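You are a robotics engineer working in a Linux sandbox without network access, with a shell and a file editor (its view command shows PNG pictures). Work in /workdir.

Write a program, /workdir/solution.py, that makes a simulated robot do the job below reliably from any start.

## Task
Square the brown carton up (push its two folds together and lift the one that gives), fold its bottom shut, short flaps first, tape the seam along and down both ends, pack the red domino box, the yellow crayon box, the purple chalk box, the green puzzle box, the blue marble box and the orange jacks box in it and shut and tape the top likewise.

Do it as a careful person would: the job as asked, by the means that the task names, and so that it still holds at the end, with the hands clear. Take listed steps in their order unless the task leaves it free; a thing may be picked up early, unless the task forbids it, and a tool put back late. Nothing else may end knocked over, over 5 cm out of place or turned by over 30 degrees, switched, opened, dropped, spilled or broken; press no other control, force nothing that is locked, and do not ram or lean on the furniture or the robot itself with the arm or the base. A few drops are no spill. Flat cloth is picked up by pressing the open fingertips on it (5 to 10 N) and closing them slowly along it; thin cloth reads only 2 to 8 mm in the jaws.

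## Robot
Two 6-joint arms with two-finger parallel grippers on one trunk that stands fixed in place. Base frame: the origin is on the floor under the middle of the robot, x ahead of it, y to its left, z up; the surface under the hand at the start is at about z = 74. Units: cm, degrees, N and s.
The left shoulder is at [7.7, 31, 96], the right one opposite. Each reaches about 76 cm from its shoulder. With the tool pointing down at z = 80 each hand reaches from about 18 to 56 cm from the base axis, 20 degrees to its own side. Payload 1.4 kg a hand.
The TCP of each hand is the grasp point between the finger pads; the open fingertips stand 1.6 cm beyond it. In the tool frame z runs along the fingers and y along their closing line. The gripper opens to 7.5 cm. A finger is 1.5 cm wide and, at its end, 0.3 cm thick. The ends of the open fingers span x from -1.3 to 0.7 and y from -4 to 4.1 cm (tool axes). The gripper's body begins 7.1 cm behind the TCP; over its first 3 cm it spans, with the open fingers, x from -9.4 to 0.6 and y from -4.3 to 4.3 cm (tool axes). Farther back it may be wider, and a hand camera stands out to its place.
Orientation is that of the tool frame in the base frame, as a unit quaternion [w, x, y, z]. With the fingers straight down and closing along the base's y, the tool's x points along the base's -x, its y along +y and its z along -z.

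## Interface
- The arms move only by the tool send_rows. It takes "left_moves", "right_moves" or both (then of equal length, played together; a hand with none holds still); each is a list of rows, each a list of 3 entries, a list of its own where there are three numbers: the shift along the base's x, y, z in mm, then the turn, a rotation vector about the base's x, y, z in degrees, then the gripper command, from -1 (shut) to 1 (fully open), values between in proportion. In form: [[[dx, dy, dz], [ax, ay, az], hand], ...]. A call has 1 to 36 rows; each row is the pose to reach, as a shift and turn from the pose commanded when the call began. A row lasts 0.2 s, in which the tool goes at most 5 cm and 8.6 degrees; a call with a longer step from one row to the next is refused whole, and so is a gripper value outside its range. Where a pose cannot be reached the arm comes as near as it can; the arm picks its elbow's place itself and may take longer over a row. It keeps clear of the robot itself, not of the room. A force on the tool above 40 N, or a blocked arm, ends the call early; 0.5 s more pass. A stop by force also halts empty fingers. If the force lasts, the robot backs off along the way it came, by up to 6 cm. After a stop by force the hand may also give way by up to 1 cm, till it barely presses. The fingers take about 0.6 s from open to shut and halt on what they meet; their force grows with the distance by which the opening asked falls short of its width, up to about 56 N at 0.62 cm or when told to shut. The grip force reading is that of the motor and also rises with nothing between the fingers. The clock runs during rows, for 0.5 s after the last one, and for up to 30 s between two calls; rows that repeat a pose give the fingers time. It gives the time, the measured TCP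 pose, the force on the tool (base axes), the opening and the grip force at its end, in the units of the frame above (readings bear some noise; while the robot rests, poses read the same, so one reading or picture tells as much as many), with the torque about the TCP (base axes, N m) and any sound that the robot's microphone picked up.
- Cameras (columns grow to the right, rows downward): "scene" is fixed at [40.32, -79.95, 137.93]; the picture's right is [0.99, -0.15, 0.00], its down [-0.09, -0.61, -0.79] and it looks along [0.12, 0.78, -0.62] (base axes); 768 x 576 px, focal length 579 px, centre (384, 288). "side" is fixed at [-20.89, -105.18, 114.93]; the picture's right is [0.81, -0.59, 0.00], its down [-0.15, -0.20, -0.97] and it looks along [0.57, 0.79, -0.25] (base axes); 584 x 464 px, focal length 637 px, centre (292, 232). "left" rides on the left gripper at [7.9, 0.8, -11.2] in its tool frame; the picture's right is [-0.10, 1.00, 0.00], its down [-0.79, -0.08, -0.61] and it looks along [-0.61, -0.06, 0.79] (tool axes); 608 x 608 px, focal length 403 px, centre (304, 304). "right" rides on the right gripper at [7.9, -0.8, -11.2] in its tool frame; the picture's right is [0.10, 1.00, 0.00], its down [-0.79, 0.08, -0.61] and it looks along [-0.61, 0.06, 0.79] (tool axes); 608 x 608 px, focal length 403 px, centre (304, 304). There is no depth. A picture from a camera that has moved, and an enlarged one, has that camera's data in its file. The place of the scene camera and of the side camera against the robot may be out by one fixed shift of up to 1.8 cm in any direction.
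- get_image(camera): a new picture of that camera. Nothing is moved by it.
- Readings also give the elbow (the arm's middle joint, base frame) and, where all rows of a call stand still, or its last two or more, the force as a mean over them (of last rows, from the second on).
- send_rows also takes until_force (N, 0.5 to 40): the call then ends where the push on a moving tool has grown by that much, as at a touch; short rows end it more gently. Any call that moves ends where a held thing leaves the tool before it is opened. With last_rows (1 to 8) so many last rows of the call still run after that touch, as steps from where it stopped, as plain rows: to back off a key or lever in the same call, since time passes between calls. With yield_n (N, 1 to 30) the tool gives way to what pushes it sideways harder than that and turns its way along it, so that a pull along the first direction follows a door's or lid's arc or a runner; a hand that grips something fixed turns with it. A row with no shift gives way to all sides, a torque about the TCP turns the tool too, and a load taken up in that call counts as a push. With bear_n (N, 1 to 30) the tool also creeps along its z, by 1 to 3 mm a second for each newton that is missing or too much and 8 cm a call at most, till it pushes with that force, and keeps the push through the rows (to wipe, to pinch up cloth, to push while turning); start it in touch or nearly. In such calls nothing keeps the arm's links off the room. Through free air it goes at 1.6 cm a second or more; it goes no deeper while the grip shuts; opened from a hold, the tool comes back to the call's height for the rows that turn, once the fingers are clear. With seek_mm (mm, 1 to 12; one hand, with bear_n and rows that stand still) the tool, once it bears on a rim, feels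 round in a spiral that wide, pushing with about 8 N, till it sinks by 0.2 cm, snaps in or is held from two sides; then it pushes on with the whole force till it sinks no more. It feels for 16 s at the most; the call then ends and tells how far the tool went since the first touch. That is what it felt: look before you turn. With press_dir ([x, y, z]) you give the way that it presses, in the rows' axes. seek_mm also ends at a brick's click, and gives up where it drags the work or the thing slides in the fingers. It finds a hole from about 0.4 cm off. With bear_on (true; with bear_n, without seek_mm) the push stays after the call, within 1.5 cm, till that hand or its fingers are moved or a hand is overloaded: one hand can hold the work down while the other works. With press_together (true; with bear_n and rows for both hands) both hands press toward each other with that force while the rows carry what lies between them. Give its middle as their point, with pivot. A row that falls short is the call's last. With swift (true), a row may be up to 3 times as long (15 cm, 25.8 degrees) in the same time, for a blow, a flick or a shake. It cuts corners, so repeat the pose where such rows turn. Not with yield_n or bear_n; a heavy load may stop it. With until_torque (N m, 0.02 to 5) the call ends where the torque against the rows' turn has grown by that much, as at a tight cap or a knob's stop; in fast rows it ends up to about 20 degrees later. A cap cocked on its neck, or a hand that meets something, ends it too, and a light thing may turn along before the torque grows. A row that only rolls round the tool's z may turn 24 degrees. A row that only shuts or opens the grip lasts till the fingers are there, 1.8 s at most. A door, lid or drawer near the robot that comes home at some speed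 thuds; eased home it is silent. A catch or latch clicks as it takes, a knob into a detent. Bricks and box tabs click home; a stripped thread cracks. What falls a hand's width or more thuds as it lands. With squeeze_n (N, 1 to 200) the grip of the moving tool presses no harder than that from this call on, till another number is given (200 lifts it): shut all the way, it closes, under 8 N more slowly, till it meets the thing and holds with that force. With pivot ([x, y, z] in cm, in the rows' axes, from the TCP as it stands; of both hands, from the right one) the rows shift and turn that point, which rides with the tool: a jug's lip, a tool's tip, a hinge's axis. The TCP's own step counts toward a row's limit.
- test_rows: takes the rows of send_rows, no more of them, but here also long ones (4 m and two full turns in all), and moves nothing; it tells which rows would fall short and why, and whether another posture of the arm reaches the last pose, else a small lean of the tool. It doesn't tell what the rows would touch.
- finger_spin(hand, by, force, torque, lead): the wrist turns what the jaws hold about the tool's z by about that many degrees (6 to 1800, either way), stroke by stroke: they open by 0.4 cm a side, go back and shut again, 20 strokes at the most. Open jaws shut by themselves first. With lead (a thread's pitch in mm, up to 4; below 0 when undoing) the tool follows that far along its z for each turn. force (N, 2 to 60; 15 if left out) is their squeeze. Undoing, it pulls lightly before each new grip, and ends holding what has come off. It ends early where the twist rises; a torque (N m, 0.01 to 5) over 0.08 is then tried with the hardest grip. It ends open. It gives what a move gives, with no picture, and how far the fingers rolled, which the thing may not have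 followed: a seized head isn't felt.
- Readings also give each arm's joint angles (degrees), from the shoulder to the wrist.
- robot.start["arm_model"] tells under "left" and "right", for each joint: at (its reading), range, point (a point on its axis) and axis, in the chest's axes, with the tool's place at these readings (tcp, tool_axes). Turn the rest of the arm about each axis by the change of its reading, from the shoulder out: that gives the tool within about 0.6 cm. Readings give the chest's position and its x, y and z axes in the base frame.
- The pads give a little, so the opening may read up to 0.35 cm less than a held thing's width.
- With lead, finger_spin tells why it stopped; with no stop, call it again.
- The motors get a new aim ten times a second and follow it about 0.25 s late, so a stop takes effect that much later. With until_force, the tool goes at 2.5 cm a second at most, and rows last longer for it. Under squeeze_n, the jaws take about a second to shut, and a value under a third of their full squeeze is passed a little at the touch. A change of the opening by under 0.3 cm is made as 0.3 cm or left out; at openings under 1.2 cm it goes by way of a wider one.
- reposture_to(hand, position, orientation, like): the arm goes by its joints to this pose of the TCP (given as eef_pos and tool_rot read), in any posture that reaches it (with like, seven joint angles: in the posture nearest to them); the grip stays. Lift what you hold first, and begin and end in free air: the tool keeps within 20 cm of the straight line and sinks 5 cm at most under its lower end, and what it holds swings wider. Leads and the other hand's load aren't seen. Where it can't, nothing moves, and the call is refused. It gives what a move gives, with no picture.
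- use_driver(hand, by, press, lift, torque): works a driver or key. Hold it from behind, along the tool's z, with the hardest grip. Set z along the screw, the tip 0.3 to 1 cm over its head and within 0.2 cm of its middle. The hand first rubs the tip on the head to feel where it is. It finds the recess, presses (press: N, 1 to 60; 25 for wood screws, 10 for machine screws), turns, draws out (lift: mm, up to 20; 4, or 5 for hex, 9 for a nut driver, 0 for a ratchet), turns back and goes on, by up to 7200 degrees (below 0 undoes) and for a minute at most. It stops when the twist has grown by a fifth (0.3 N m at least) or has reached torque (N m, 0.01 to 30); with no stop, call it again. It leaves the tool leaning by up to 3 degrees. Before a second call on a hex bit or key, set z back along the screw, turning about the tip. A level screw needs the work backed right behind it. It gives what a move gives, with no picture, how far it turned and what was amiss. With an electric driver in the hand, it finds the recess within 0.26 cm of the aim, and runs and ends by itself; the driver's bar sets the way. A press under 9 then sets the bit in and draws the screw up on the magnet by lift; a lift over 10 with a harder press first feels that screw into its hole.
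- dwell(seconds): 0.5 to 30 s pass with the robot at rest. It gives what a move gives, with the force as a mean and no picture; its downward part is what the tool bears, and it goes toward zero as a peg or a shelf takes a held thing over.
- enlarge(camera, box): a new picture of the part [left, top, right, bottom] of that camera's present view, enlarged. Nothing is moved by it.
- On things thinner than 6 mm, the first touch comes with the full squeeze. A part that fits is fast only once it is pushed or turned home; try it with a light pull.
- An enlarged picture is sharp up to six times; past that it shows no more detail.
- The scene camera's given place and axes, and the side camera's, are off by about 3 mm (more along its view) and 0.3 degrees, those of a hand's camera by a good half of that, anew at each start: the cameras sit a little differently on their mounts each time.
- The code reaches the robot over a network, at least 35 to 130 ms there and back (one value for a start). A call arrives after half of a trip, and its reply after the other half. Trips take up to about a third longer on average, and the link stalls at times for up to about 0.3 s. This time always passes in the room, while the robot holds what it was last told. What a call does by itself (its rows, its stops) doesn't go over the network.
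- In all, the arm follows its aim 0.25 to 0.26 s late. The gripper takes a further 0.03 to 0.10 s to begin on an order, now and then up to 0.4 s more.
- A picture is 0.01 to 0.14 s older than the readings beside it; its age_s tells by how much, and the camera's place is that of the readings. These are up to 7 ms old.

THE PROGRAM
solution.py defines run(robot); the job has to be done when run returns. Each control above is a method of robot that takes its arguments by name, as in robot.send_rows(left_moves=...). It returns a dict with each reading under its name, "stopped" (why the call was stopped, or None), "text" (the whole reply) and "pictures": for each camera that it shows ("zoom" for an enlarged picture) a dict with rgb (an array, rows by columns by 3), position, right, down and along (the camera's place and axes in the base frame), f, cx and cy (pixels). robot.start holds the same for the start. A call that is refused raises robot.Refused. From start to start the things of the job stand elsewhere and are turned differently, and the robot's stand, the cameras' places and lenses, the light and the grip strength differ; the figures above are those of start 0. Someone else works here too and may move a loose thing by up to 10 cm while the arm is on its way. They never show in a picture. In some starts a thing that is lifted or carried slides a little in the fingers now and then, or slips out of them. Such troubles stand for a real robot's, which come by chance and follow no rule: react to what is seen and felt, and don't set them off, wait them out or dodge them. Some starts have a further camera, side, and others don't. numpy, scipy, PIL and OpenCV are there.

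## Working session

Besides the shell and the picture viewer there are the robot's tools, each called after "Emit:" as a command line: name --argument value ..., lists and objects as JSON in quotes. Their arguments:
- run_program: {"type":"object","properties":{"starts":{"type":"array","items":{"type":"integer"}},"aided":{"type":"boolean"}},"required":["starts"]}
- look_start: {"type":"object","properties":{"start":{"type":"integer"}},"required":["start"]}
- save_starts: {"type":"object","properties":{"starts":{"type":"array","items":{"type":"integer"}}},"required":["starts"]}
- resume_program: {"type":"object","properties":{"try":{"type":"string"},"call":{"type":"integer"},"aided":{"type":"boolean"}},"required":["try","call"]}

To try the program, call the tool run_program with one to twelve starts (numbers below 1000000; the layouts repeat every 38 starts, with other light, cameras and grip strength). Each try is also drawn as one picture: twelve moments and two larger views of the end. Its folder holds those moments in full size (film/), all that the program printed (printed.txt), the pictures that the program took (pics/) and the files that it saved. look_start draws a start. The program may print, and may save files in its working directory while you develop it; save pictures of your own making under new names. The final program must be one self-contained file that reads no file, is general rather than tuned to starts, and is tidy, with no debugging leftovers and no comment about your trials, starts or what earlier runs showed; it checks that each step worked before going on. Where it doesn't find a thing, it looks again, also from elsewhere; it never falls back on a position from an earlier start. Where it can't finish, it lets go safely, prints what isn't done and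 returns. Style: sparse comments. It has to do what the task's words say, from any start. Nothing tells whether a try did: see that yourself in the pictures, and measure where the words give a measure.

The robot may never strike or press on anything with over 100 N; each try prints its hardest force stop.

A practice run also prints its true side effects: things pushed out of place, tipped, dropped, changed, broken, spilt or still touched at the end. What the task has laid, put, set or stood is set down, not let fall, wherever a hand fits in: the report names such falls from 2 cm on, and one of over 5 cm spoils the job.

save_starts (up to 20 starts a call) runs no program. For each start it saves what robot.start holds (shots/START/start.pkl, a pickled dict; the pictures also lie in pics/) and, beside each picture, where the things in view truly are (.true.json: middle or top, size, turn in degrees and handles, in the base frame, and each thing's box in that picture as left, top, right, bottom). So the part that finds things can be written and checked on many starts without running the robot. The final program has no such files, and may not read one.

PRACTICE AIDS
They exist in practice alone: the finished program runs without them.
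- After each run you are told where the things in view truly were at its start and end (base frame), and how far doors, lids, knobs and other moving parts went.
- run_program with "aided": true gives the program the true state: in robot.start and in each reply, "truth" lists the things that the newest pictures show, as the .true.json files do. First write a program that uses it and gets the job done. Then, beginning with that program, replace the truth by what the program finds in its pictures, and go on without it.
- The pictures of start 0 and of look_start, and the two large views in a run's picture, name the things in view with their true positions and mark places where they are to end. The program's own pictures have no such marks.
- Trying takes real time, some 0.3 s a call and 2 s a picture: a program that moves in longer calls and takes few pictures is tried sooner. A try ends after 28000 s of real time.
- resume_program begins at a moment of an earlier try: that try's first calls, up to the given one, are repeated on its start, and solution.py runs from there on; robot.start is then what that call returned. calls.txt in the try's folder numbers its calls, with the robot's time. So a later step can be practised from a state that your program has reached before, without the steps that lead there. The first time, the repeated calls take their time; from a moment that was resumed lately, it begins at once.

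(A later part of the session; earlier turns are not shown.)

```bash
cd /workdir && cat src2/g_hand.py
```

```text
# ---------------------------------------------------------------- handling

POSTURES = np.array([aim(leaning(rot(Z, way) @ X, lean), rot(Z, spin) @ X) for lean in (0, 15, 30, 45, 60)
                     for way in range(0, 360 if lean else 1, 30) for spin in range(5, 365, 30)])
TOY_SQUEEZE, TOY_WEIGHT, GUN_WEIGHT = 18, 1.2, 4.5


def both(function, *args, **options):
    return {h: function(h, *args, **options) for h in HANDS}


def each(value):
    return {h: value for h in HANDS}


def backed(T, by=1.0):
    """The pose from which a grip is approached."""
    return shifted(T, by * (4.5 * Z - 3.5 * T[:3, 2]))


def toy_grip(size, flip, lean, along, depth):
    """The tool's pose in a toy's frame; the fingers lean away from the camera's side, and reach depth below its top."""
    R = rot(Z, flip) @ aim(leaning(X, lean), -X)
    corner = vec(0.7 if lean > 0 else -1.3, 0, 1.6)
    p = reaching((along, 0, 0), R, vec(-0.3, 0, 1.2))[:3, 3] * (1, 1, 0)
    return pose(p + Z * (max(size[2] - depth, 0.4) - (R @ corner)[2]), R)


class Handler(Lookout):
    """Takes things, puts them down and slides the carton."""

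    def clearance(self, pts, but=()):
        """How far the points keep from the things."""
        near = [(s, T) for name, (s, T) in self.things.items()
                if name not in but and np.linalg.norm(pts - T[:3, 3], axis=1).min() < (12 if name in TOYS else 40)]
        return min([s.clearance(apply(inv(T), pts)).min() for s, T in near], default=9.0)

    def in_the_way(self, shape, T):
        """Whether a thing at this pose lies where the carton needs room."""
        return any(zone.outside(apply(T, shape.rows[:, 0])).min() < 0 for zone in self.zones)

    def ease(self, hand, T, opening, but=()):
        """How well the hand can come to this grip: at least 0 if it can, and 1 with room to spare."""
        arm, stations = self.bot.arm[hand], [T, backed(T, 0.4), backed(T)]
        reach = arm.margin(T, stations[2]) - 2
        if reach < 0:
            return reach - 9
        pts = np.vstack([apply(U, outline(opening)) for U in stations[:2]])
        body = pts[np.tile(outline(opening)[:, 2] < -3, 2)]
        ease = min(1.0, reach / 8, self.clearance(pts, but) - 0.25, body[:, 2].min() - TABLE - 1.5)
        return ease if pts[:, 0].min() > TRUNK_FRONT + 5 else min(ease, arm.from_trunk(arm.ik(T)[0]) - 0.7)

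    def take(self, hand, name, plan, squeeze, width, weight):
        """Grips a thing and lifts it a little. plan() gives the grip in its frame, the opening, and the grip's skew."""
        bot, arm = self.bot, self.bot.arm[hand]
        for _ in range(5):
            grip, opening, skew = plan()
            shape, T = self.things[name]
            bot.jaws(**{hand: opening}, rows=2)
            bot.make_way(hand, T @ skew @ grip)
            bot.travel(hand, backed(T @ skew @ grip))
            bot.settle(hand, tries=1)
            seen = locate([bot.view(hand)], shape, T, 1.5, 10)
            if not seen.sure:
                self.find(name)
                continue
            self.things[name] = shape, seen.T
            if gap(seen.T, T)[0] > 1.2 or gap(seen.T, T)[1] > 8:
                continue
            goal = seen.T @ skew @ grip
            bot.move(**{hand: backed(goal, 0.5)})
            bot.settle(hand, within=0.15)
            bot.move(**{hand: goal}, step=1.0)
            bot.settle(hand, within=0.3, tries=2 * int(bot.miss(hand)[2] < 1.5))
            if np.linalg.norm(bot.miss(hand)) < 0.9:
                bot.jaws(**{hand: 0}, squeeze=squeeze, rows=7)
                if abs(bot.width(hand) - width + 0.1) < 0.5:
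                    slid_by = inv(skew) @ inv(seen.T) @ bot.read(hand)
                    arm.carry(shape, shifted(grip, (slid_by[:3, 3] - grip[:3, 3]) * (1, 0, 1)), weight)
                    self.held[hand] = name, *self.things.pop(name), opening
                    bot.move(**{hand: shifted(goal, 3.5 * Z)}, step=1.2)
                    return
                bot.jaws(**{hand: opening})
            bot.move(**{hand: backed(goal)})
            self.find(name)
        raise Failure(f"the {name} cannot be gripped")

    def release(self, hand, T, opening):
        """Lowers what the hand holds till it rests at T, and opens."""
        bot, arm = self.bot, self.bot.arm[hand]
        goal = T @ arm.grip
        bot.move(**{hand: shifted(goal, 1.5 * Z)}, step=1.5)
        bot.settle(hand, tries=2)
        bot.move(**{hand: goal}, step=0.5)
        arm.weight = 0.0
        bot.press(**{hand: -1.0 * Z}, rows=3)
        bot.press(**{hand: 0 * Z}, rows=1)
        bot.jaws(**{hand: opening}, rows=4)
        name, shape, _, _ = self.held.pop(hand)
        self.things[name] = shape, T
        arm.carry()

    def as_planned(self, name, grip, opening, skew=np.eye(4)):
        """A plan for taking a thing that holds as long as the thing stays as it is now."""
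        shape, T = self.things[name]

        def plan():
            if self.things[name][0] is not shape or (np.array(gap(self.where(name), T)) > (2.5, 10)).any():
                raise Moved(f"the {name} has moved")
            return grip, opening, skew

        return plan

    def put(self, hand, T, opening, away=None):
        bot, arm = self.bot, self.bot.arm[hand]
        goal = T @ arm.grip
        bot.make_way(hand, goal)
        bot.travel(hand, shifted(goal, 4.5 * Z), step=2.5)
        self.release(hand, T, opening)
        bot.move(**{hand: backed(goal) if away is None else shifted(goal, away)}, step=1.5)

    def find(self, name):
        if name == "gun":
            self.search(name, [GUN, *FALLEN_GUNS], HANDS[::-1])
            return
        (a, b, c), before = TOYS[name], self.where(name)
        shapes = [toy(name, size) for size in ((a, b, c), (a, c, b), (b, c, a))]
        self.search(name, shapes, HANDS if before[1, 3] > 0 else HANDS[::-1])
        shape, T = self.things[name]
        self.things[name] = shape, slid(T, (0, 0, 180 * (T[:3, 0] @ before[:3, 0] < 0)))

    def find_fallen(self, name):
        self.find(name)

    def let_go(self):
        """Eases off, sets down what the hands hold, and looks for what has slipped out of them."""
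        bot, fallen = self.bot, []
        for hand, arm in bot.arm.items():
            if hand in self.held:
                bot.jaws(**{hand: 0})
                if bot.width(hand) < 1.0:
                    name, shape, _, _ = self.held.pop(hand)
                    T = bot.read(hand) @ inv(arm.grip)
                    self.things[name] = shape, placed(T[0, 3], T[1, 3], yaw_of(T))
                    fallen.append(name)
            if hand not in self.held:
                arm.carry()
                bot.jaws(**{hand: max(bot.width(hand), 3.0 * (bot.width(hand) > 0.1))})
            arm.goal, arm.trim = bot.read(hand), np.zeros(6)
            bot.press(**{hand: 0 * Z})
        for hand in HANDS:
            bot.back_off(hand)
        for name in fallen:
            self.find_fallen(name)
        for hand, (_, _, T, opening) in list(self.held.items()):
            self.put(hand, T, opening)

    def toy_grips(self, hand, name):
        """Ways to grip the toy, the best first: their merit, the grip, the opening and the skew."""
        (shape, T), found = self.things[name], []
        size, arm = shape.size, self.bot.arm[hand]
        for twist, tilt in ((0, 0), (12, 0), (-12, 0), (0, 9), (0, -9), (12, 9), (-12, 9), (12, -9), (-12, -9)):
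            skew = pose(Z * 3 * sind(abs(tilt)), rot(Z, twist) @ rot(X, tilt))
            for flip, lean, along, depth in product((0, 180), (-15, 0, 15, 30, 42, 52), (0, -1, 1), (2.6, 1.6)):
                grip = toy_grip(size, flip, lean, along * (size[0] / 2 - 2.2), depth)
                if arm.margin(T @ skew @ grip) < 2:
                    continue
                for spare in (2.2, 1.3)[:1 + (twist == 0)]:
                    opening = min(7.5, size[1] + spare + abs(twist) / 20)
                    ease = self.ease(hand, T @ skew @ grip, opening, [name])
                    cost = abs(twist) / 30 + abs(tilt) / 20 + abs(lean) / 150 + 0.2 * abs(along) - 0.15 * (depth + spare)
                    if ease > -0.4:
                        found.append((min(ease, 0.7) * (1 if ease > 0 else 5) - cost, grip, opening, skew))
            if len(found) > 30 and max(f[0] for f in found) > 1:
                break
        return sorted(found, key=lambda f: -f[0])

    def poking(self, hand, points, but):
        """The hand's poses, all turned alike, with a shut fingertip on each of the points; or None."""
        arm = self.bot.arm[hand]
        away = unit((np.mean(points, 0) - arm.base) * (1, 1, 0))
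        for least, lean, spin in product((5, 0.5), (20, 32, 42, 50, 56, 62), (0, 80, -80)):
            R = aim(leaning(away, lean), rot(Z, spin) @ -away)
            poses = [reaching(p, R, vec(0.7 * cosd(spin), 0, 1.6)) for p in points]
            body = np.vstack([apply(T, outline(0.0)[outline(0.0)[:, 2] < -3]) for T in poses])
            if arm.margin(*poses, shifted(poses[0], 2.5 * Z)) > least:
                trunk = min(arm.from_trunk(arm.ik(T)[0]) for T in poses)
                if body[:, 2].min() > TABLE + 2 and self.clearance(body, but) > 0.8 and trunk > 1:
                    return poses
        return None

    def drag(self, paths, force):
        """Presses the fingertips down on something, and draws it along by their friction."""
        bot = self.bot
        bot.move(**{h: shifted(path[0], 1.3 * Z) for h, path in paths.items()})
        bot.settle(*paths, tries=1)
        bot.move(**{h: path[0] for h, path in paths.items()}, push={h: -force * Z for h in paths}, rows=4)
        bot.move(**{h: path[1:] + path[-1:] for h, path in paths.items()}, step=0.9)
        lags = {h: -bot.miss(h) * (1, 1, 0) for h in paths}
        bot.move(**{h: shifted(path[-1], lags[h]) for h, path in paths.items()}, rows=3)
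        bot.move(**{h: path[-1] for h, path in paths.items()}, rows=2)
        bot.move(**{h: shifted(path[-1], 4.5 * Z) for h, path in paths.items()}, push={h: 0 * Z for h in paths}, rows=5)

    def draw_near(self, name):
        """Drags a thing closer that lies beyond a grip, or a toy over onto its face if it stands on a narrow side."""
        bot, (shape, T) = self.bot, self.things[name]
        hand = min(HANDS, key=lambda h: np.linalg.norm(bot.arm[h].base - T[:3, 3]))
        home = unit((bot.arm[hand].base - T[:3, 3]) * (1, 1, 0))
        ways = [far * rot(Z, a) @ home for far in (9, 6) for a in (0, 25, -25, 50, -50)]
        if name in TOYS and shape.size != TOYS[name]:
            ways = [side * (shape.size[2] + 1) * T[:3, 1] for side in (1, -1)]
        way = max(ways, key=lambda d: min(2.0, *(self.clearance(self.corners(name) + t * d, [name]) for t in (0.5, 1))))
        top = T[:3, 3] + shape.corners[:, 2].max() * Z + (0.5 if name in TOYS else -2.2) * home
        path = self.poking(hand, [top, top + way], [name])
        expect(path, f"the {name} is out of reach")
        bot.jaws(**{hand: 0}, rows=2)
        bot.make_way(hand, path[0])
        bot.travel(hand, shifted(path[0], 4 * Z + 3 * home))
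        self.drag({hand: path}, 4 if name in TOYS else 9)
        self.things[name] = shape, shifted(T, way)
        self.find(name)

    def free_places(self, name, xs, ys, yaws, zones=(), shape=None):
        """Poses on the table for a thing, each with its distance from the others and from the zones."""
        rim, places = (shape or self.things[name][0]).rows[::2, 0], []
        for x, y, yaw in product(xs, ys, yaws):
            T = placed(x, y, yaw)
            pts = apply(T, rim)
            if self.table.inset(pts) > 1.0 and all(zone.outside(pts).min() > 0.7 for zone in zones):
                places.append((self.clearance(pts, [name]), T))
        return places

    def move_toy(self, name, places):
        """Brings a toy to the first of these places that a hand can serve."""
        for _ in range(4):
            options = sorted(((g[0] + 0.2 * (h == "left"), h, *g[1:]) for h in HANDS for g in self.toy_grips(h, name)),
                             key=lambda o: -o[0])[:40]
            choice = next(((o, T) for least in (0.7, 0) for first in (options[:8], options[8:]) for T in places()
                           for o in first if self.ease(o[1], T @ o[2], o[3], [name]) >= least), None)
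            if choice is None:
                self.draw_near(name)
                continue
            (_, hand, grip, opening, skew), target = choice
            plan = self.as_planned(name, grip, opening, skew)
            self.take(hand, name, plan, TOY_SQUEEZE, self.things[name][0].size[1], TOY_WEIGHT)
            return self.put(hand, target, opening)
        raise Failure(f"the {name} box cannot be moved")

    def approach(self, **poses):
        """Brings the hands near the carton, and makes sure that it is still where it was."""
        self.bot.make_way(*next(iter(poses.items())))
        for hand, T in poses.items():
            self.bot.travel(hand, T)
        shape, T = self.things["carton"]
        views = [self.bot.view("scene", T[:3, 3] + shape.middle * Z, 28)] + [self.bot.view(h) for h in poses]
        near, far = locate(views, shape, T, 1, 4), locate(views, shape, T, 10, 12)
        if far.fair and far.merit > near.merit - 0.05:
            if gap(T, far.T)[0] > 1.6 or gap(T, far.T)[1] > 5:
                self.things["carton"] = shape, far.T
                raise Moved("the carton has moved")

    def lay_out(self, place):
        """Drags the flat carton to a place, with its length across the robot."""
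        for _ in range(8):
            T = self.where("carton")
            turn = wrap(-90 - yaw_of(T))
            if np.linalg.norm(T[:2, 3] - place) < 2 and abs(turn) < 5:
                return
            frames = [blend(T, placed(*place, yaw_of(T) + np.clip(turn, -65, 65)), t) for t in np.linspace(0, 1, 7)]
            for bearing in (125, 100, 145):
                way = frames[3][:3, :3].T @ rot(Z, bearing) @ X
                paths = {h: self.poking(h, [apply(F, r * way + 0.9 * Z) for F in frames], ["carton"])
                         for h, r in (("left", 10), ("right", -8.5))}
                if all(paths.values()):
                    break
            expect(all(paths.values()), "the hands cannot reach the carton")
            self.bot.jaws(left=0, right=0, rows=2)
            self.approach(**{h: shifted(path[0], 4.5 * Z) for h, path in paths.items()})
            self.drag(paths, 3.5)
            self.things["carton"] = FLAT, frames[-1]
            self.see_carton(reach=3, turn=12, free=HANDS)
        raise Failure("the carton does not slide")

    def fingering(self, hand, frames, normal, half, height):
        """The hand's poses, one for each frame of the carton, with a fingertip on the middle of this face."""
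        arm, top = self.bot.arm[hand], self.things["carton"][0].corners[:, 2].max()
        pts = outline(0.0) - FINGERTIP
        far = np.linalg.norm(pts, axis=1)
        middle = blend(frames[0], frames[-1], 0.5)
        choices = []
        for follow in (1.0, 0.5, 0.0)[:1 + 2 * (gap(frames[0], frames[-1])[1] > 10)]:
            poses, scores = [], []
            for T in frames:
                R = rot(Z, (1 - follow) * wrap(yaw_of(middle) - yaw_of(T))) @ POSTURES
                p = pts @ R.transpose(0, 2, 1)
                z = p[..., 2] + height
                out = -np.where((far < 2.5) & (z < top), p @ normal, 9).min(1)
                room = np.minimum(np.maximum(p @ normal + out[:, None], z - top), z)
                scores.append((room / np.minimum(far, 9).clip(1))[:, far > 2.5].min(1))
                poses.append((R, np.outer(half + out, normal) + height * Z))
            for i, score in enumerate(np.min(scores, 0)):
                if score > 0.08:
                    choices.append((min(score, 0.4), [T @ reaching(p[i], R[i]) for T, (R, p) in zip(frames, poses)]))
        best = (-np.inf, None)
        for score, path in sorted(choices, key=lambda c: -c[0]):
            if 50 * score + 15 < best[0]:
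                break
            above = shifted(path[0], 5 * Z + 2.5 * frames[0][:3, :3] @ normal)
            after = shifted(path[-1], 2.5 * frames[-1][:3, :3] @ normal)
            merit = 50 * score + min(15, arm.margin(path[0], path[-1])) - 3 * abs(path[0][2, 2] + 0.8)
            if merit > best[0] and arm.margin(above, *path) > 2:
                qs = [arm.ik(T)[0] for T in (above, *path, after)]
                room = min(self.clearance(apply(T, outline(0.0)), ["carton"]) for T in path)
                if np.abs(np.diff(qs, axis=0)).max() < 60 and min(map(arm.from_trunk, qs)) > 1:
                    best = max(best, (merit + 10 * min(0, room - 1), path), key=lambda b: b[0])
        return best[1]

    def clamp(self, normal, goal):
        """One stroke: presses the fingertips on two opposite faces and takes the carton to the goal."""
        bot, (shape, T) = self.bot, self.things["carton"]
        half = (vec(LONG, WIDE, 0) + BOARD) @ np.abs(normal)
        force = 5 if shape.limp else 11
        count = 1 + int(np.ceil(max(gap(T, goal)[1] / 23, gap(T, goal)[0] / 12, 1)))
        frames = [blend(T, goal, t) for t in np.linspace(0, 1, count)]
        normals = {"left": normal, "right": -normal}
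        paths = {h: self.fingering(h, frames, n, half, shape.middle - 0.7) for h, n in normals.items()}
        if not all(paths.values()):
            return False

        def outward(hand, i):
            return frames[i][:3, :3] @ normals[hand]

        def hands(i, out, up=0.0):
            return {h: shifted(paths[h][i], out * outward(h, i) + up * Z) for h in HANDS}

        def squeeze(i):
            return {h: -force * outward(h, i) for h in HANDS}

        bot.jaws(left=0, right=0, rows=2)
        self.approach(**hands(0, 2.5, 5))
        bot.move(**hands(0, 1.5), step=1.5)
        bot.settle(*HANDS)
        bot.move(**hands(0, 0), push=squeeze(0), rows=6)
        out, i = np.mean([bot.miss(h) @ outward(h, 0) for h in HANDS]), 0
        stations = [(k, 1.0) for k in range(1, count - 1)] + [(count - 1, t) for t in (0.5, 0.8, 1.0)]
        for i, t in stations if abs(out) < 1.3 else []:
            lag = {h: -bot.miss(h) * (1, 1, 0) * (i == count - 1 and t > 0.5) for h in HANDS}
            goals = {h: blend(hands(i - 1, out, 0.8)[h], U, t) for h, U in hands(i, out, 0.8).items()}
            self.things["carton"] = shape, blend(frames[i - 1], frames[i], t)
            bot.move(**{h: shifted(U, lag[h]) for h, U in goals.items()}, step=1.0, turn=4,
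                     push={h: (1 - t) * squeeze(i - 1)[h] + t * squeeze(i)[h] for h in HANDS})
        bot.move(**hands(i, out + 0.5), push=each(0 * Z), rows=5)
        bot.move(**{h: [hands(i, 2.5)[h], hands(i, 2.5, 5)[h]] for h in HANDS}, step=1.5)
        self.see_carton(reach=3, turn=12, free=HANDS)
        return True

    def slide(self, place, half_turn=False, within=(1.5, 4.0)):
        """Slides the carton to a place, with its length across the robot."""
        shape, T = self.things["carton"]
        turn = (120 - yaw_of(T)) % 360 - 30 if half_turn else wrap(-90 - yaw_of(T), 180)
        for count in range(10):
            T = self.where("carton")
            slack = 1 + 0.4 * np.clip(count - 3 * half_turn, 0, 3)
            if np.linalg.norm(T[:2, 3] - place) < slack * within[0] and abs(turn) < slack * within[1]:
                self.things["carton"] = shape, T if T[1, 0] < 0 else slid(T, (0, 0, 180))
                return
            strokes = []
            for normal, most in product((X, -X, Y, -Y)[:4 if shape.roll % 180 else 2], (46, 32, 18)):
                bearing = wrap(yaw_of(T) + atand(normal[1], normal[0]) - 90)
                step = np.clip(bearing + turn, -most, most) - bearing
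                if abs(bearing) < 62 and (abs(turn - step) < max(abs(turn) - 8, 0.1) or abs(turn) < within[1]):
                    strokes.append((abs(turn - step) + abs(bearing) / 10, normal, step))
            strokes.sort(key=lambda s: s[0])
            goals = [(n, placed(*(T[:2, 3] + t * (place - T[:2, 3])), yaw_of(T) + step))
                     for t in (1, 0.5) for _, n, step in strokes]
            expect(any(self.clamp(*g) for g in goals), "the hands cannot reach round the carton")
            turn -= wrap(yaw_of(self.where("carton")) - yaw_of(T))
        raise Failure("the carton does not slide")
```

```bash
cd /workdir && cat src2/i_job.py | head -330
```

```text
# ---------------------------------------------------------------- the job

LYING, UPRIGHT = carton(-180, 90, SHUT, OPEN), carton(90, 90, SHUT, OPEN)
# the angles at which the near, the short and the far upper flaps may be left standing
FLAP_STATES = [(0, 0, 0), (0, 30, 0), (0, 65, 0), (0, 70, 25), (0, 85, 42), (0, 88, 53), (25, 88, 53), (42, 88, 42),
               (53, 88, 53), (90, 90, 90)]
# where in the carton each toy's inner lower edge is set down
SLOTS = {"red": (-5, 1.5, 0.7), "yellow": (-5, -2.1, 1.4), "purple": (5, -2.1, 1.4), "green": (5, 1.5, 0.7),
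         "blue": (0, -1.7, 3.4), "orange": (0, 1.5, 4.3)}


class Job(Gunner):
    """The steps of the job."""

    inside, effort, flap_states = dict.fromkeys(TOYS, 0.0), 7, FLAP_STATES[:1]

    def make_room(self):
        """Chooses the place to work at, and clears it and the carton's way there."""
        edge = max(next((x for x in range(10, 50) if self.table.inset([(x, y, TABLE)]) > 0), 32) for y in (-8, -20))
        self.spot = vec(np.clip(edge + 11, 43, 49), -13)
        self.landing, self.berth = self.spot + (0, 0.8 * (self.spot[0] - 43)), vec(max(self.spot[0], 47), -24)
        start, end = self.where("carton"), placed(*self.berth, -90)
        self.zones = [block((-20 - 1.5 * t, 20 + 2.5 * t), (-13.5, 13.5), (-1, 9), None, blend(start, end, t))
                      for t in np.linspace(0, 1, 5)]
        self.zones.append(block((-17, 20), (-14.5, 16), (-1, 9), None, placed(*self.spot, -90)))
        if self.in_the_way(*self.things["gun"]):
            self.stage_gun()
        for name in sorted(TOYS, key=lambda n: self.where(n)[0, 3]):
            if self.in_the_way(*self.things[name]):
                self.move_toy(name, lambda: self.waiting_places(name))
        self.zones = self.zones[-2:]

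    def waiting_places(self, name):
        places = self.free_places(name, np.arange(24, 66, 3), np.arange(-4, 42, 3), (-60, -20, 20, 90), self.zones)
        base = self.bot.arm["left"].base
        places.sort(key=lambda p: max(45, np.linalg.norm(p[1][:3, 3] - base)) / 8 - min(p[0], 4.5) + abs(p[1][1, 0]))
        return [T for room, T in places[:60] if room > 1]

    def see_sleeve(self, guess, angles, reach):
        """Finds the carton on its long wall, and the angle of its end walls; the guess is for the lower wall's middle."""
        def attempt(views, angle, T, reach):
            return locate(views, carton(0, angle), T @ pose((WIDE * cosd(angle), 0, 0)), reach, 2 * reach)

        self.bot.stand_back(apply(guess, carton(0).corners[::3]))
        views = [self.bot.view("scene", guess[:3, 3] + 6 * Z, 30)]
        seen = max((attempt(views, a, guess, reach) for a in angles), key=lambda s: s.merit)
        for step in (6, 3, 1):
            wall = seen.shape.wall
            T = seen.T @ pose((-WIDE * cosd(wall), 0, 0))
            others = [attempt(views, a, T, 0.5) for a in (wall - step, wall + step) if a > 1]
            seen = max([seen] + others, key=lambda s: s.merit)
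        self.things["carton"] = seen.shape, seen.T
        if not seen.sure:
            self.see_carton([carton(0, a) for a in (2, 25, 50, 70, 90, 110)], reach=4, free=HANDS)
        return self.things["carton"][0].wall

    def square(self):
        """Holds the left fold, and lifts the right one up and over, far enough for the creases to take."""
        beyond = 138
        for _ in range(4):
            shape, T = self.things["carton"]
            wall = self.see_sleeve(T @ pose((-WIDE * cosd(shape.wall), 0, 0)), (2, 25, 50, 70, 90), 3)
            if abs(wall - 90) <= 5:
                return
            if wall < 8:
                self.things["carton"] = FLAT, self.where("carton")
                self.lay_out(self.berth)
            elif wall > 50:
                beyond += 1.2 * (90 - wall)
            self.raise_fold(beyond)
        raise Failure("the carton does not stay square")

    def raise_fold(self, beyond):
        bot, (shape, T) = self.bot, self.things["carton"]
        C = T @ pose((-WIDE * cosd(shape.wall), 0, 0))
        u, v = C[:3, 0], C[:3, 1]
        flat, stay, low, slack, floor = shape.wall < 8, 0.0, 0.0, 0.0, 0.0

        def finger(x, z, lean):
            return reaching(apply(C, (x, 0, z)), aim(leaning(u, lean), -v))

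        def holding(out=0.0, up=0.0):
            return finger(stay - 11 - out, low + up, 42)

        def fold_at(angle, lean=28):
            deep = np.interp(angle, (2, 30), (0, 1))
            T = finger(LONG + 2 * WIDE * cosd(angle) + 0.5 * deep + slack, floor + 2 * WIDE * sind(angle), lean)
            return shifted(T, T[:3, 2] * (0.3 + 1.2 * deep))

        def squeeze(force):
            return {"left": force * u - 3 * Z, "right": -force * u}

        beside = finger(28.5, 1.2, 28) if flat else shifted(fold_at(shape.wall), 2 * u)
        bot.jaws(left=0, right=0, rows=2)
        self.approach(left=holding(1.5, 6), right=shifted(beside, 4.5 * Z))
        bot.move(left=holding(1.5, 1.2), right=beside, step=1.5)
        bot.settle(*HANDS)
        if flat:
            bot.move(left=holding(1.5), right=finger(28.5, 0, 28), push=each(-3 * Z), rows=3)
            floor, low = bot.miss("right")[2], bot.miss("left")[2]
            bot.move(right=finger(28.5, floor + 0.3, 28), push={"right": 0 * Z}, rows=2)
            bot.settle("right", within=0.15)
            bot.move(left=holding(), right=finger(26, floor + 0.3, 28), push=squeeze(4), rows=4)
            bot.press(**squeeze(9))
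            stay, slack = bot.miss("left") @ u, bot.miss("right") @ u
            expect(abs(slack - stay) < 3, "the fingers have missed the carton's folds")
            bot.move(left=holding(), right=finger(26 + slack, floor + 2.8, 28), step=0.7)
            bot.press(**squeeze(18), rows=6)
            bot.press_together(28, rows=self.effort)
        else:
            bot.move(left=holding(1.5), push={"left": -3 * Z}, rows=3)
            bot.move(left=holding(), right=fold_at(shape.wall), rows=4)
        for angle, force in ((20, 17), (30, 14), (45, 8), (60, 4), (75, 2), (88, 2)):
            if angle > shape.wall:
                bot.move(right=fold_at(angle), push=squeeze(force if flat else min(force, 9)), step=1.0)
                if flat and angle == 45 and (bot.miss("right") - bot.miss("left")) @ u > 0.8:
                    self.effort = 11
                    bot.move(right=fold_at(4), step=1.0)
                    raise Failure("the folds do not give")
                expect(np.linalg.norm(bot.miss("right")) < 4, "the fold does not rise")
        bot.move(right=fold_at(97, 45), push={"right": -2 * u - 2 * Z}, step=1)
        bot.press(right=-1.5 * u - 9 * Z)
        bot.move(left=[holding(2, 1), holding(7, 5), holding(16, 10)], push={"left": 0 * Z})
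        for angle, lean, force in ((110, 40, 8), (122, 30, 6), (beyond, 20, 6)):
            bot.move(right=fold_at(min(angle, beyond), lean), push={"right": -u - force * Z}, step=1.0)
        bot.robot.dwell(seconds=6)
        bot.move(right=[fold_at(a, 25) for a in (125, 110, 95) if a < beyond], push={"right": -2 * Z}, step=1.5)
        bot.move(right=[shifted(fold_at(80, 25), 2 * u + Z), shifted(fold_at(80, 25), 5 * (u + Z))], push={"right": 0 * Z})
        self.things["carton"] = carton(0), shifted(C, -3 * u)

    def tumble(self, offset, after, place, quarter=90):
        """Clamps the end walls between three fingertips, lifts the carton and rolls its near side up."""
        bot, (before, T) = self.bot, self.things["carton"]
        start = T @ pose(before.middle * Z + offset)
        end = placed(*place, -90) @ pose(after.middle * Z, rot(X, -quarter)) @ pose(offset)
        corners = apply(inv(start) @ T, before.corners)
        low = min((corners @ rot(X, -a)[2]).min() for a in np.linspace(0, quarter, 7))
        lifted = [shifted(F, (TABLE + 1.8 - low - F[2, 3]) * Z) for F in (start, end)]
        frames = [start] + [blend(*lifted, t) for t in np.linspace(0, 1, 7)] + [end]

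        def grip(tilt, spin):
            toward = rot(X, -spin) @ Y
            return reaching(-(LONG + 0.3) * X, aim(X * cosd(tilt) + toward * sind(tilt), toward), vec(-1.3, 0, 1.6))

        def merit(G):
            room = min(self.clearance(apply(F @ G, outline(6.0)), ["carton"]) for F in (start, end))
            return min(bot.arm["left"].margin(*(F @ G for F in frames)) / 6, room, 2.5) + (start @ G)[2, 2] / 9

        G = max((grip(*angles) for angles in product((16, 22, 29, 35), (20, 28, 35, 43, 50))), key=merit)
        expect(merit(G) > 0, "the left hand has no room beside the carton")

        def hands(F, out, up=0.0):
            u, v = F[:3, 0], np.cross(Z, F[:3, 0])
            R = aim(leaning(-u, 45), -v * cosd(15) + (Z - u) * sind(15) * sind(45))
            right = reaching(F[:3, 3] + u * (LONG + 0.3 + out) + up * Z, R, vec(0.7, 0, 1.6))
            return {"left": shifted(F @ G, up * Z - out * u), "right": right}

        def squeeze(F):
            return {"left": 10 * F[:3, 0], "right": -10 * F[:3, 0]}

        bot.jaws(left=5.6, right=0, rows=2)
        self.approach(**hands(start, 4, 2))
        bot.move(**hands(start, 1.2))
        bot.settle(*HANDS)
        bot.move(**hands(start, 0), push=squeeze(start), rows=6)
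        out = (bot.miss("right") - bot.miss("left")) @ start[:3, 0] / 2
        expect(abs(out) < 1.5, "the fingers have missed the carton's end walls")
        for part in np.split(np.array(frames[1:-1]), (1, 3, 5)):
            bot.move(**{h: [hands(F, out)[h] for F in part] for h in HANDS}, push=squeeze(part[-1]), step=1, turn=3.5)
            if (bot.miss("right") - bot.miss("left")) @ part[-1][:3, 0] < -2.5:
                bot.move(**hands(part[-1], 4.5, 1), push=each(0 * Z), rows=5)
                raise Failure("the carton has slipped out of the hands")
        bot.move(**hands(end, out, -0.3), step=0.6)
        bot.move(**hands(end, 1.5, -0.3), push=each(0 * Z), rows=6)
        bot.move(**hands(end, 4.5, 2))
        self.see_carton([after, before], placed(*place, -90), 3, 8, HANDS)
        expect(self.things["carton"][0] is after, "the carton has not turned over")

    def set_on_end(self, after):
        """Pinches the upper long flap of the lying carton, and rolls the carton onto its far end."""
        if self.things["carton"][0].roll:
            self.slide(self.berth + (1, 5), within=(2.5, 8))
        place = self.landing
        bot, arm, (before, T) = self.bot, self.bot.arm["left"], self.things["carton"]
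        far, near = before.corners[:, 1].max(), before.corners[:, 1].min()
        pivots = T @ pose(far * Y), placed(*place, -90) @ pose(-(WIDE + BOARD) * Y)
        frames = [shifted(blend(*pivots, t * t), min(1.5, 9 * t, 9 - 9 * t) * Z) @ pose(R=rot(X, -90 * t)) @ pose(-far * Y)
                  for t in np.linspace(0, 1, 10)]

        def pinch(x, lean, deep):
            R = aim(Y * cosd(lean) + X * sind(lean), Y * sind(lean) - X * cosd(lean))
            return reaching((x, near + deep, 2 * WIDE + 1.5 * BOARD), R, vec(-0.3, 0, 1.2))

        def before_edge(G):
            raised = G @ pose(R=rot(X, 14 * np.sign(G[2, 1])))
            return shifted(raised, (near - 2.4 - G[1, 3]) * Y - X)

        def merit(G):
            room, q = before.clearance(apply(G, outline(3.0))).min(), arm.ik(T @ before_edge(G))[0]
            margins = [arm.margin(T @ G) + 8, arm.margin(frames[-1] @ shifted(G, -4.5 * Y)), 4 * arm.from_trunk(q),
                       4 * arm.from_trunk(arm.ik(T @ G)[0])]
            return min(*margins, 6, 30 * room - 9) + G[1, 3] - near - abs(G[0, 3]) / 2

        G = max((pinch(*p) for p in product((1, 0, -2, -4), (45, 52, 60, 68), (2.6, 3.2, 4))), key=merit)
        clear = before_edge(G)
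        bot.jaws(left=4.5, rows=2)
        self.approach(left=T @ clear)
        bot.settle("left")
        bot.move(left=T @ G, step=1.2)
        bot.settle("left", tries=1)
        bot.jaws(left=0, squeeze=30, rows=6)
        held = 0.1 < bot.width("left") < 1.2
        if held:
            bot.move(left=[F @ G for F in frames[1:]] + [shifted(frames[-1] @ G, -0.2 * Z)], step=1.2, turn=4)
        bot.jaws(left=3.5)
        bot.move(left=frames[-1] @ shifted(G, clear[:3, 3] - G[:3, 3]) if held else T @ clear, step=1.5)
        self.see_carton([after, before], placed(*place, -90), 3, 8, HANDS)
        expect(self.things["carton"][0] is after, "the carton has not come to stand")

    def stand(self):
        shape = self.things["carton"][0]
        if shape.roll == 0:
            if abs(shape.wall - 90) > 5:
                self.square()
            self.set_on_end(carton(-90))

    def upper(self, near, short, far):
        """The standing carton's shape, with these angles of the flaps that are up."""
        if self.things["carton"][0].roll < 0:
            shape = carton(-90, 90, (near, short, far, short), OPEN)
        else:
            shape = carton(90, 90, SHUT, (far, short, near, short))
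        shape.flaps = near, short, far
        return shape

    def hinges(self):
        shape, T = self.things["carton"]
        return shifted(T, (shape.middle + HINGE - 0.1) * Z)

    def spread_long_flaps(self, most):
        """Bends both long flaps outward, so that the short ones can pass between them."""
        bot, B = self.bot, self.hinges()
        u, v = B[:3, 0], B[:3, 1]

        def inside(hand, angle, up=0.0):
            s = bot.arm[hand].side
            p = apply(B, (-1.5 * s, -s * (WIDE - 0.8 + 6 * sind(angle)), 5.7 * cosd(angle) + up))
            return reaching(p, aim(leaning(s * u, 40), -s * u))

        bot.jaws(left=0, right=0, rows=2)
        self.approach(**both(inside, -20, 5))
        bot.settle(*HANDS, tries=2)
        bot.move(**both(inside, -20), step=1.5)
        force = 2.0
        for angle in np.linspace(0, most, 4):
            bot.move(**both(inside, angle), push={"left": -force * v, "right": force * v}, step=0.8, rows=3)
            force = np.clip(force + 0.8 + 0.75 * (bot.miss("left") - bot.miss("right")) @ v, 1, 9)
        bot.move(**both(inside, -10), push=each(0 * Z), step=1)
        bot.move(**both(inside, -10, 5))
        self.see_carton(free=HANDS)

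    def fold_short_flaps(self, most):
        for spread in (0, 16, 26):
            if spread:
                self.spread_long_flaps(spread)
            if self.push_short_flaps(most):
                return self.see_carton([self.upper(0, 65, 0)], reach=3)
            self.see_carton([self.upper(0, short, 0) for short in (0, 25)], reach=4, turn=10, free=HANDS)
        raise Failure("the short flaps do not fold")

    def push_short_flaps(self, most):
        """Pushes them in against each other; tells whether they went."""
        bot, B = self.bot, self.hinges()
        u = B[:3, 0]

        def inward(hand, angle):
            return bot.arm[hand].side * u * cosd(angle) - Z * sind(angle)

        def on_flap(hand, angle, off=0.5, radius=5.8):
            s = bot.arm[hand].side
            p = apply(B, (-s * LONG, 0, -BOARD)) + radius * inward(hand, angle - 90) - off * inward(hand, angle)
            return reaching(p, aim(leaning(s * u, np.interp(angle, (0, 45, 90, 135), (56, 40, 32, 22))), -s * u))

        bot.jaws(left=5, right=5, rows=2)
        self.approach(**both(on_flap, 0, 4))
        bot.settle(*HANDS)
        bot.move(**both(on_flap, 0))
        force = 2.0
        for angle in [*range(12, most, 16), most]:
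            bot.move(**both(on_flap, angle), push={h: force * inward(h, angle) for h in HANDS}, step=1)
            lags = [-bot.miss(h) @ inward(h, angle) for h in HANDS]
            if np.mean(lags) > 1.6 or max(lags) > 2.8:
                break
            force = np.clip(force + 1.5 * np.mean(lags) + 0.3, 1, 8)
        back = [a for a in (90, 60) if a < angle] or [angle]
        bot.move(**{h: [on_flap(h, a) for a in back] for h in HANDS}, push=each(0 * Z), step=1.5)
        bot.move(**(both(on_flap, 30, 2, 9) if angle > 70 else both(on_flap, 0, 3, 7)))
        return angle > 100

    def fold_far_flap(self, ajar):
        """Both hands pinch it at its root and turn it in; the right hand ends pressing it down."""
        bot, B = self.bot, self.hinges()
        u, v = B[:3, 0], B[:3, 1]

        def pinch(hand, angle, radius, x=5.8, lean=32, beyond=0.0, back=0.0, off=0.0, tilt=None):
            s = bot.arm[hand].side
            R = rot(u, angle if tilt is None else tilt) @ aim(leaning(s * u, lean), -s * u)
            p = apply(B, (-s * x, WIDE + beyond, 0)) + rot(u, angle) @ (radius * Z + off * v)
            return reaching(p - back * R[:, 2], R)

        def end_grip(angle, back=0.0):
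            return pinch("left", angle, 5.5, x=8.2, lean=74, back=back)

        def pin(angle, off):
            return pinch("right", angle, 5.0, x=1.5, lean=45, off=off, tilt=5)

        if ajar < 20:
            bot.jaws(left=6, right=6)
            bot.move(**both(pinch, 15, 10.5, beyond=2.2))
            bot.settle(*HANDS)
            bot.move(**both(pinch, 15, 5, beyond=1), step=1.2)
            down = each(1.5)
            for opening in (6, 5, 3.5, 1.5):
                bot.move(**both(pinch, 15, 0.6), opening=each(opening), push={h: -down[h] * Z for h in HANDS}, step=1, rows=4)
                down = {h: np.clip(down[h] + 3 * bot.miss(h)[2], 0, 9) for h in HANDS}
            bot.jaws(left=0, right=0, squeeze=25, rows=5)
            expect(all(0.1 < bot.width(h) < 1.7 for h in HANDS), "the fingers have missed the far flap")
            for angle in (27, 39, 51):
```

```bash
cd /workdir && cat src2/i_job.py | tail -n +331
```

```text
                bot.move(**both(pinch, angle, 0.6), push={h: -down[h] * Z for h in HANDS}, turn=3)
                down = {h: np.clip(down[h] + 2 * bot.miss(h)[2], 2, 9) for h in HANDS}
            bot.move(left=bot.goal("left"), opening={"left": 2}, push={"left": 0 * Z, "right": -5 * Z}, rows=3)
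            bot.move(left=[pinch("left", 51, 4, x=7.5, lean=45), end_grip(51)], step=1.2, turn=5)
        else:
            bot.jaws(left=3.5)
            self.approach(left=end_grip(ajar, 6), right=shifted(pin(73, 4), 5 * Z))
            bot.settle("left")
            bot.move(left=end_grip(ajar), step=1.2)
        bot.settle("left", tries=1)
        bot.jaws(left=0, squeeze=25, rows=5)
        expect(0.1 < bot.width("left") < 1.2, "the fingers have missed the far flap's end")
        bot.press(left=-6 * Z, right=0 * Z)
        if ajar < 20:
            bot.jaws(right=2)
            bot.move(right=pinch("right", 51, 0.8, back=10), step=1.5)
        bot.move(left=end_grip(74), push={"left": -7 * Z}, turn=2.5)
        bot.jaws(right=0)
        self.see_carton([self.upper(0, 90, 74)], reach=3.5, turn=10)
        B = self.hinges()
        u, v = B[:3, 0], B[:3, 1]
        bot.move(right=[shifted(bot.goal("right"), 3 * Z), pin(73, 4)])
        bot.settle("right")
        bot.move(right=pin(73, 0.3), step=1)
        bot.press(right=-13 * Z - 1.0 * v + 1.5 * u, left=0 * Z)
        bot.move(left=shifted(end_grip(74), 1.1 * Z), opening={"left": 3}, rows=5)
        bot.move(left=shifted(end_grip(74, 5), 1.1 * Z), step=1.2)
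        bot.move(right=pin(90, 0.3), push={"right": -17 * Z}, step=0.5)
        bot.move(left=shifted(end_grip(74, 5), 9 * Z))
        self.see_carton([self.upper(0, 90, 90)], reach=2.5)
        expect(self.pressing("right", 2.7, 2.5), "the far flap is not down")

    def pressing(self, hand, across, within):
        """Whether the fingertip lies on the shut flaps, this far beyond the seam."""
        _, y, z = apply(inv(self.hinges()), self.bot.tip(hand))
        return abs(y - across) < within and abs(z - 0.6) < 1.3

    def fold_near_flap(self):
        """The left hand pushes it over, and ends pressing on both long flaps."""
        bot, B = self.bot, self.hinges()
        u, v, arm = B[:3, 0], B[:3, 1], bot.arm["left"]
        pinned, drift, more, limp = bot.miss("right") @ v, 0.0, 0.0, self.things["carton"][0].limp

        def on_flap(angle, off=0.0):
            R = rot(u, np.interp(angle, (0, 90), (20, 0))) @ aim(leaning(u, 40), -u)
            arm.tip = vec(0.5, -1.8 * np.sign(R[:, 1] @ v), 1.6)
            return reaching(apply(B, (-3, drift - WIDE, 0)) + rot(u, -angle) @ (5.9 * Z - (0.4 + off) * v), R, arm.tip)

        bot.jaws(left=3.6)
        bot.travel("left", shifted(on_flap(0, 1.5), 5 * Z))
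        bot.settle("left")
        bot.move(left=on_flap(0, 1.5), step=1.5)
        for angle, force in ((0, 1), (10, 3.5), (20, 5.5), (32, 6.5), (45, 7.5), (60, 8.5), (75, 9.5), (90, 11)):
            way = rot(u, -angle) @ v
            push = (force + more) * way
            counter = -(push @ v) if limp else 0.5
            bot.move(left=on_flap(angle), push={"left": push, "right": counter * v - 19 * Z}, step=1, rows=3)
            drift = np.clip(bot.miss("right") @ v - pinned, -0.7, 2.5)
            more = np.clip(more - 1.5 * (bot.tip("left") - apply(on_flap(angle), arm.tip)) @ way, -1, 5)
        arm.tip = FINGERTIP
        bot.press(left=-24 * Z, right=-3 * Z)
        bot.move(right=shifted(bot.goal("right"), 5 * Z + 3 * u), push={"right": 0 * Z}, step=1)
        self.see_carton([self.upper(90, 90, 90)], reach=2, free=["right"])
        expect(self.pressing("left", 0, 2), "the long flaps are not down")

    def hold_down(self):
        """The left hand presses on the seam near its left end."""
        bot, B = self.bot, self.hinges()
        T = reaching(apply(B, (-8.3, 0, 0.4)), aim(leaning(B[:3, 0], 40), -B[:3, 0]), vec(0.5, 0, 1.6))
        if bot.idle(["left"]):
            bot.jaws(left=3.6, rows=2)
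            self.approach(left=shifted(T, 5 * Z))
        elif gap(bot.goal("left"), T)[0] > 2.5:
            bot.move(left=shifted(bot.goal("left"), 2 * Z), push={"left": 0 * Z}, step=0.6)
        else:
            return
        bot.move(left=shifted(T, 2.2 * Z))
        bot.move(left=T, push={"left": -18 * Z}, step=0.6)

    def tape_half(self, length):
        """Tapes the right end, and sees that the tape then reaches this far along the seam."""
        bot = self.bot
        for force in (5, 6, 7):
            if not self.held:
                self.pick_gun()
            if bot.idle(["left"]):
                self.hold_down()
            self.strip(self.hinges(), force, self.hold_down)
            self.rest_gun()
            if length > 15:
                self.let_up()
            B = self.hinges()
            close = self.glance("right", apply(B, (6, 0, -2)), 30, B[:3, 0] - 0.4 * X, 45)
            views = self.see_carton([self.upper(90, 90, 90)], reach=2, views=[close] if close else [])
            down, along = self.tape_seen(self.hinges(), views)
            if down > 4 and along > length:
                return self.let_up()
        raise Failure("the tape does not stick")

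    def let_up(self):
        if not self.bot.idle(["left"]):
            self.bot.move(left=shifted(self.bot.goal("left"), 4 * Z), push={"left": 0 * Z}, step=1)
            self.see_carton(free=HANDS)

    def fold_and_tape(self):
        """Folds the upper flaps down from where they stand, and lays the first strip."""
        near, short, far = self.things["carton"][0].flaps
        self.stage_gun()
        if self.things["carton"][0].limp:
            self.slide(self.landing, within=(3.5, 8))
        else:
            self.slide(self.spot, within=(2, 6) if far < 20 else (4, 8))
        if near < 40:
            if short < 45:
                self.flap_states = FLAP_STATES[:3]
                self.fold_short_flaps(120)
            self.flap_states = FLAP_STATES[2:7]
            self.fold_far_flap(far)
            self.flap_states = FLAP_STATES[4:9]
            self.fold_near_flap()
        self.flap_states = FLAP_STATES[5:]
        self.tape_half(12)

    def tape_on(self):
        self.stage_gun()
        self.slide(self.spot, within=(3, 7))
        self.tape_half(20.5)

    def turn_over(self):
        if self.things["carton"][0].roll == -90:
            self.slide(self.spot, within=(4, 8))
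            self.tumble(vec(0, -2.5, 1.8), LYING, vec(47, -19))
        if self.things["carton"][0] is LYING:
            self.flap_states = FLAP_STATES[:1]
            self.set_on_end(UPRIGHT)

    def way_in(self, name):
        """The toy's poses from over the carton down to its place, where it stands on its inner edge."""
        x, side = SLOTS[name][0], np.sign(SLOTS[name][1])
        last = pose(SLOTS[name], rot(X, 21 * side)) @ pose(side * TOYS[name][1] / 2 * Y)
        poses = [pose((0.4 * x, 0, 19.5)), pose((0.85 * x, 0, 9)),
                 pose(last[:3, 3] * (0.93, 0.55, 1) + 4 * Z, rot(X, 13 * side)), last]
        return [self.where("carton") @ P @ pose(R=rot(Z, 180 * (x < 0))) for P in poses]

    def stow(self, name):
        """Lowers the toy that the right hand holds into the carton, and takes the hand out."""
        bot, arm = self.bot, self.bot.arm["right"]
        self.approach(right=self.way_in(name)[0] @ arm.grip)
        way = [T @ arm.grip for T in self.way_in(name)]
        bot.creep("right", [blend(a, b, t) for a, b, ts in zip(way, way[1:], ((0.25, 0.6, 1), (1,), (0.4, 0.75))) for t in ts])
        bot.move(right=way[3], step=0.5, turn=2)
        expect(abs(bot.width("right") - TOYS[name][1]) < 0.6, f"the {name} box has left the hand")
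        arm.weight = 0.0
        bot.press(right=-2 * Z, rows=3)
        bot.press(right=0 * Z, rows=1)
        bot.jaws(right=TOYS[name][1] + 0.9)
        del self.held["right"]
        arm.carry()
        bot.move(right=[shifted(way[3], -2.2 * way[3][:3, 2] + 0.5 * Z), way[2]], step=0.9)
        bot.move(right=way[1::-1], opening={"right": 1}, step=1.8)

    def look_inside(self):
        """The toys whose colour the carton shows more of than at the last look."""
        T, before = self.where("carton"), self.inside
        view = self.glance("right", T[:3, 3] + 4 * Z, 29, T[:3, 0], 75)
        self.see_carton(reach=2, views=[view] if view else [])
        if view:
            within = (np.abs(apply(inv(self.where("carton")), CELLS)[..., :2]) < (LONG, WIDE)).all(-1)
            self.inside = {name: 0.25 * from_above(view, name, 4)[1][within].sum() for name in TOYS}
        return [name for name in TOYS if self.inside[name] > before[name] + 3]

    def find_fallen(self, name):
        shape, T = self.things["carton"]
        if name in TOYS and shape is UPRIGHT and gap(T, self.where(name))[0] < 16 and name in self.look_inside():
            del self.things[name]
        else:
            self.find(name)

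    def pack(self, name):
        size = TOYS[name]
        grip, opening = toy_grip(size, 0, 24 if SLOTS[name][0] else 3, 0, 1.7), size[1] + 2

        def handy(T):
            return max((self.ease("right", slid(T, (0, 0, turn)) @ grip, opening, [name]), turn) for turn in (0, 180))

        def places():
            T = self.where("carton")
            found = self.free_places(name, np.arange(27, 54, 3), np.arange(-11, 11, 3), (0, 30, 60, 90, -40),
                                     [block((-14, 14), (-11, 11), (-1, 9), None, T)])
            found.sort(key=lambda p: gap(p[1], placed(38, -3, 30))[0] + abs(yaw_of(p[1]) - 30) / 15 - min(p[0], 6))
            return (T for room, T in found[:80] if room > 2 and handy(T)[0] > 0.8)

        def plan():
            shape, T = self.things[name]
            ease, turn = handy(T)
            if ease < 0.2:
                raise Moved(f"the {name} box has moved")
            self.things[name] = shape, slid(T, (0, 0, turn))
            return grip, opening, np.eye(4)

        if name not in self.things:
            return
        self.slide(vec(np.clip(self.spot[0] - 4, 40, 43), -26), within=(2.5, 6))
        for _ in range(3):
            if self.things[name][0].size != size:
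                self.draw_near(name)
        expect(self.things[name][0].size == size, f"the {name} box does not lie flat")
        if handy(self.where(name))[0] < 0.6:
            self.move_toy(name, places)
        self.take("right", name, plan, TOY_SQUEEZE, size[1], TOY_WEIGHT)
        self.stow(name)
        self.look_inside()

    def recover(self):
        """Lets go, and sees how the carton has been left."""
        self.let_go()
        if self.table is None:
            return
        shape = self.things["carton"][0]
        if shape.roll == 0:
            shapes = [carton(0, wall) for wall in (2, 25, 50, 70, 90, 110)] + [carton(-90)]
        elif shape is LYING:
            shapes = [LYING, UPRIGHT]
        else:
            shapes = [self.upper(*f) for f in self.flap_states] + [LYING] * (shape.roll < 0 and shape.flaps[0] == 90)
        views = self.see_carton(shapes, reach=6, turn=30, free=HANDS)
        shape, T = self.things["carton"]
        if shape.roll % 180 and len(self.flap_states) > 1:
            views += filter(None, (self.glance(h, T[:3, 3] + shape.middle * Z, 40) for h in HANDS
                                   if all(view.camera != h for view in views)))
            seen = max((Sighting(views, self.upper(*f), T) for f in self.flap_states), key=lambda s: s.evidence)
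            self.things["carton"] = seen.shape, seen.T

    def persist(self, step, *args):
        """Does a step; after a mishap, puts things in order and does it again."""
        mishaps = 0.0
        while True:
            try:
                if mishaps:
                    self.recover()
                return step(*args)
            except Failure as trouble:
                mishaps += 0.5 if isinstance(trouble, Moved) else 1
                if mishaps >= 5:
                    raise

    def steps(self):
        def seal(end):
            return [(f"folding the {end} shut", self.fold_and_tape),
                    (f"turning the carton for the {end}'s second strip", lambda: self.slide(self.spot, half_turn=True)),
                    (f"taping the {end}'s second end", self.tape_on)]

        return [("finding the carton", self.calibrate), ("finding the other things", self.survey),
                ("making room", self.make_room), ("squaring the carton", self.square), ("standing it on end", self.stand),
                *seal("bottom"), ("turning it upright", self.turn_over),
                *[(f"packing the {name} box", lambda name=name: self.pack(name)) for name in TOYS],
                *seal("top"), ("putting the tape gun back", self.return_gun)]

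    def leave(self):
        """Lets go of everything, and takes the hands clear."""
        for step in (self.let_go, self.return_gun, lambda: self.bot.stand_back(BENCH)):
            try:
                step()
            except Failure as trouble:
                print("While clearing up:", trouble)


def run(robot):
    job = Job(robot)
    steps = job.steps()
    for i, (what, step) in enumerate(steps):
        try:
            job.persist(step)
        except Failure as trouble:
            print(f"Stopped: {trouble}. Not done: {', '.join(what for what, _ in steps[i:])}.")
            break
    else:
        print("The carton is packed and taped.")
    job.leave()
```

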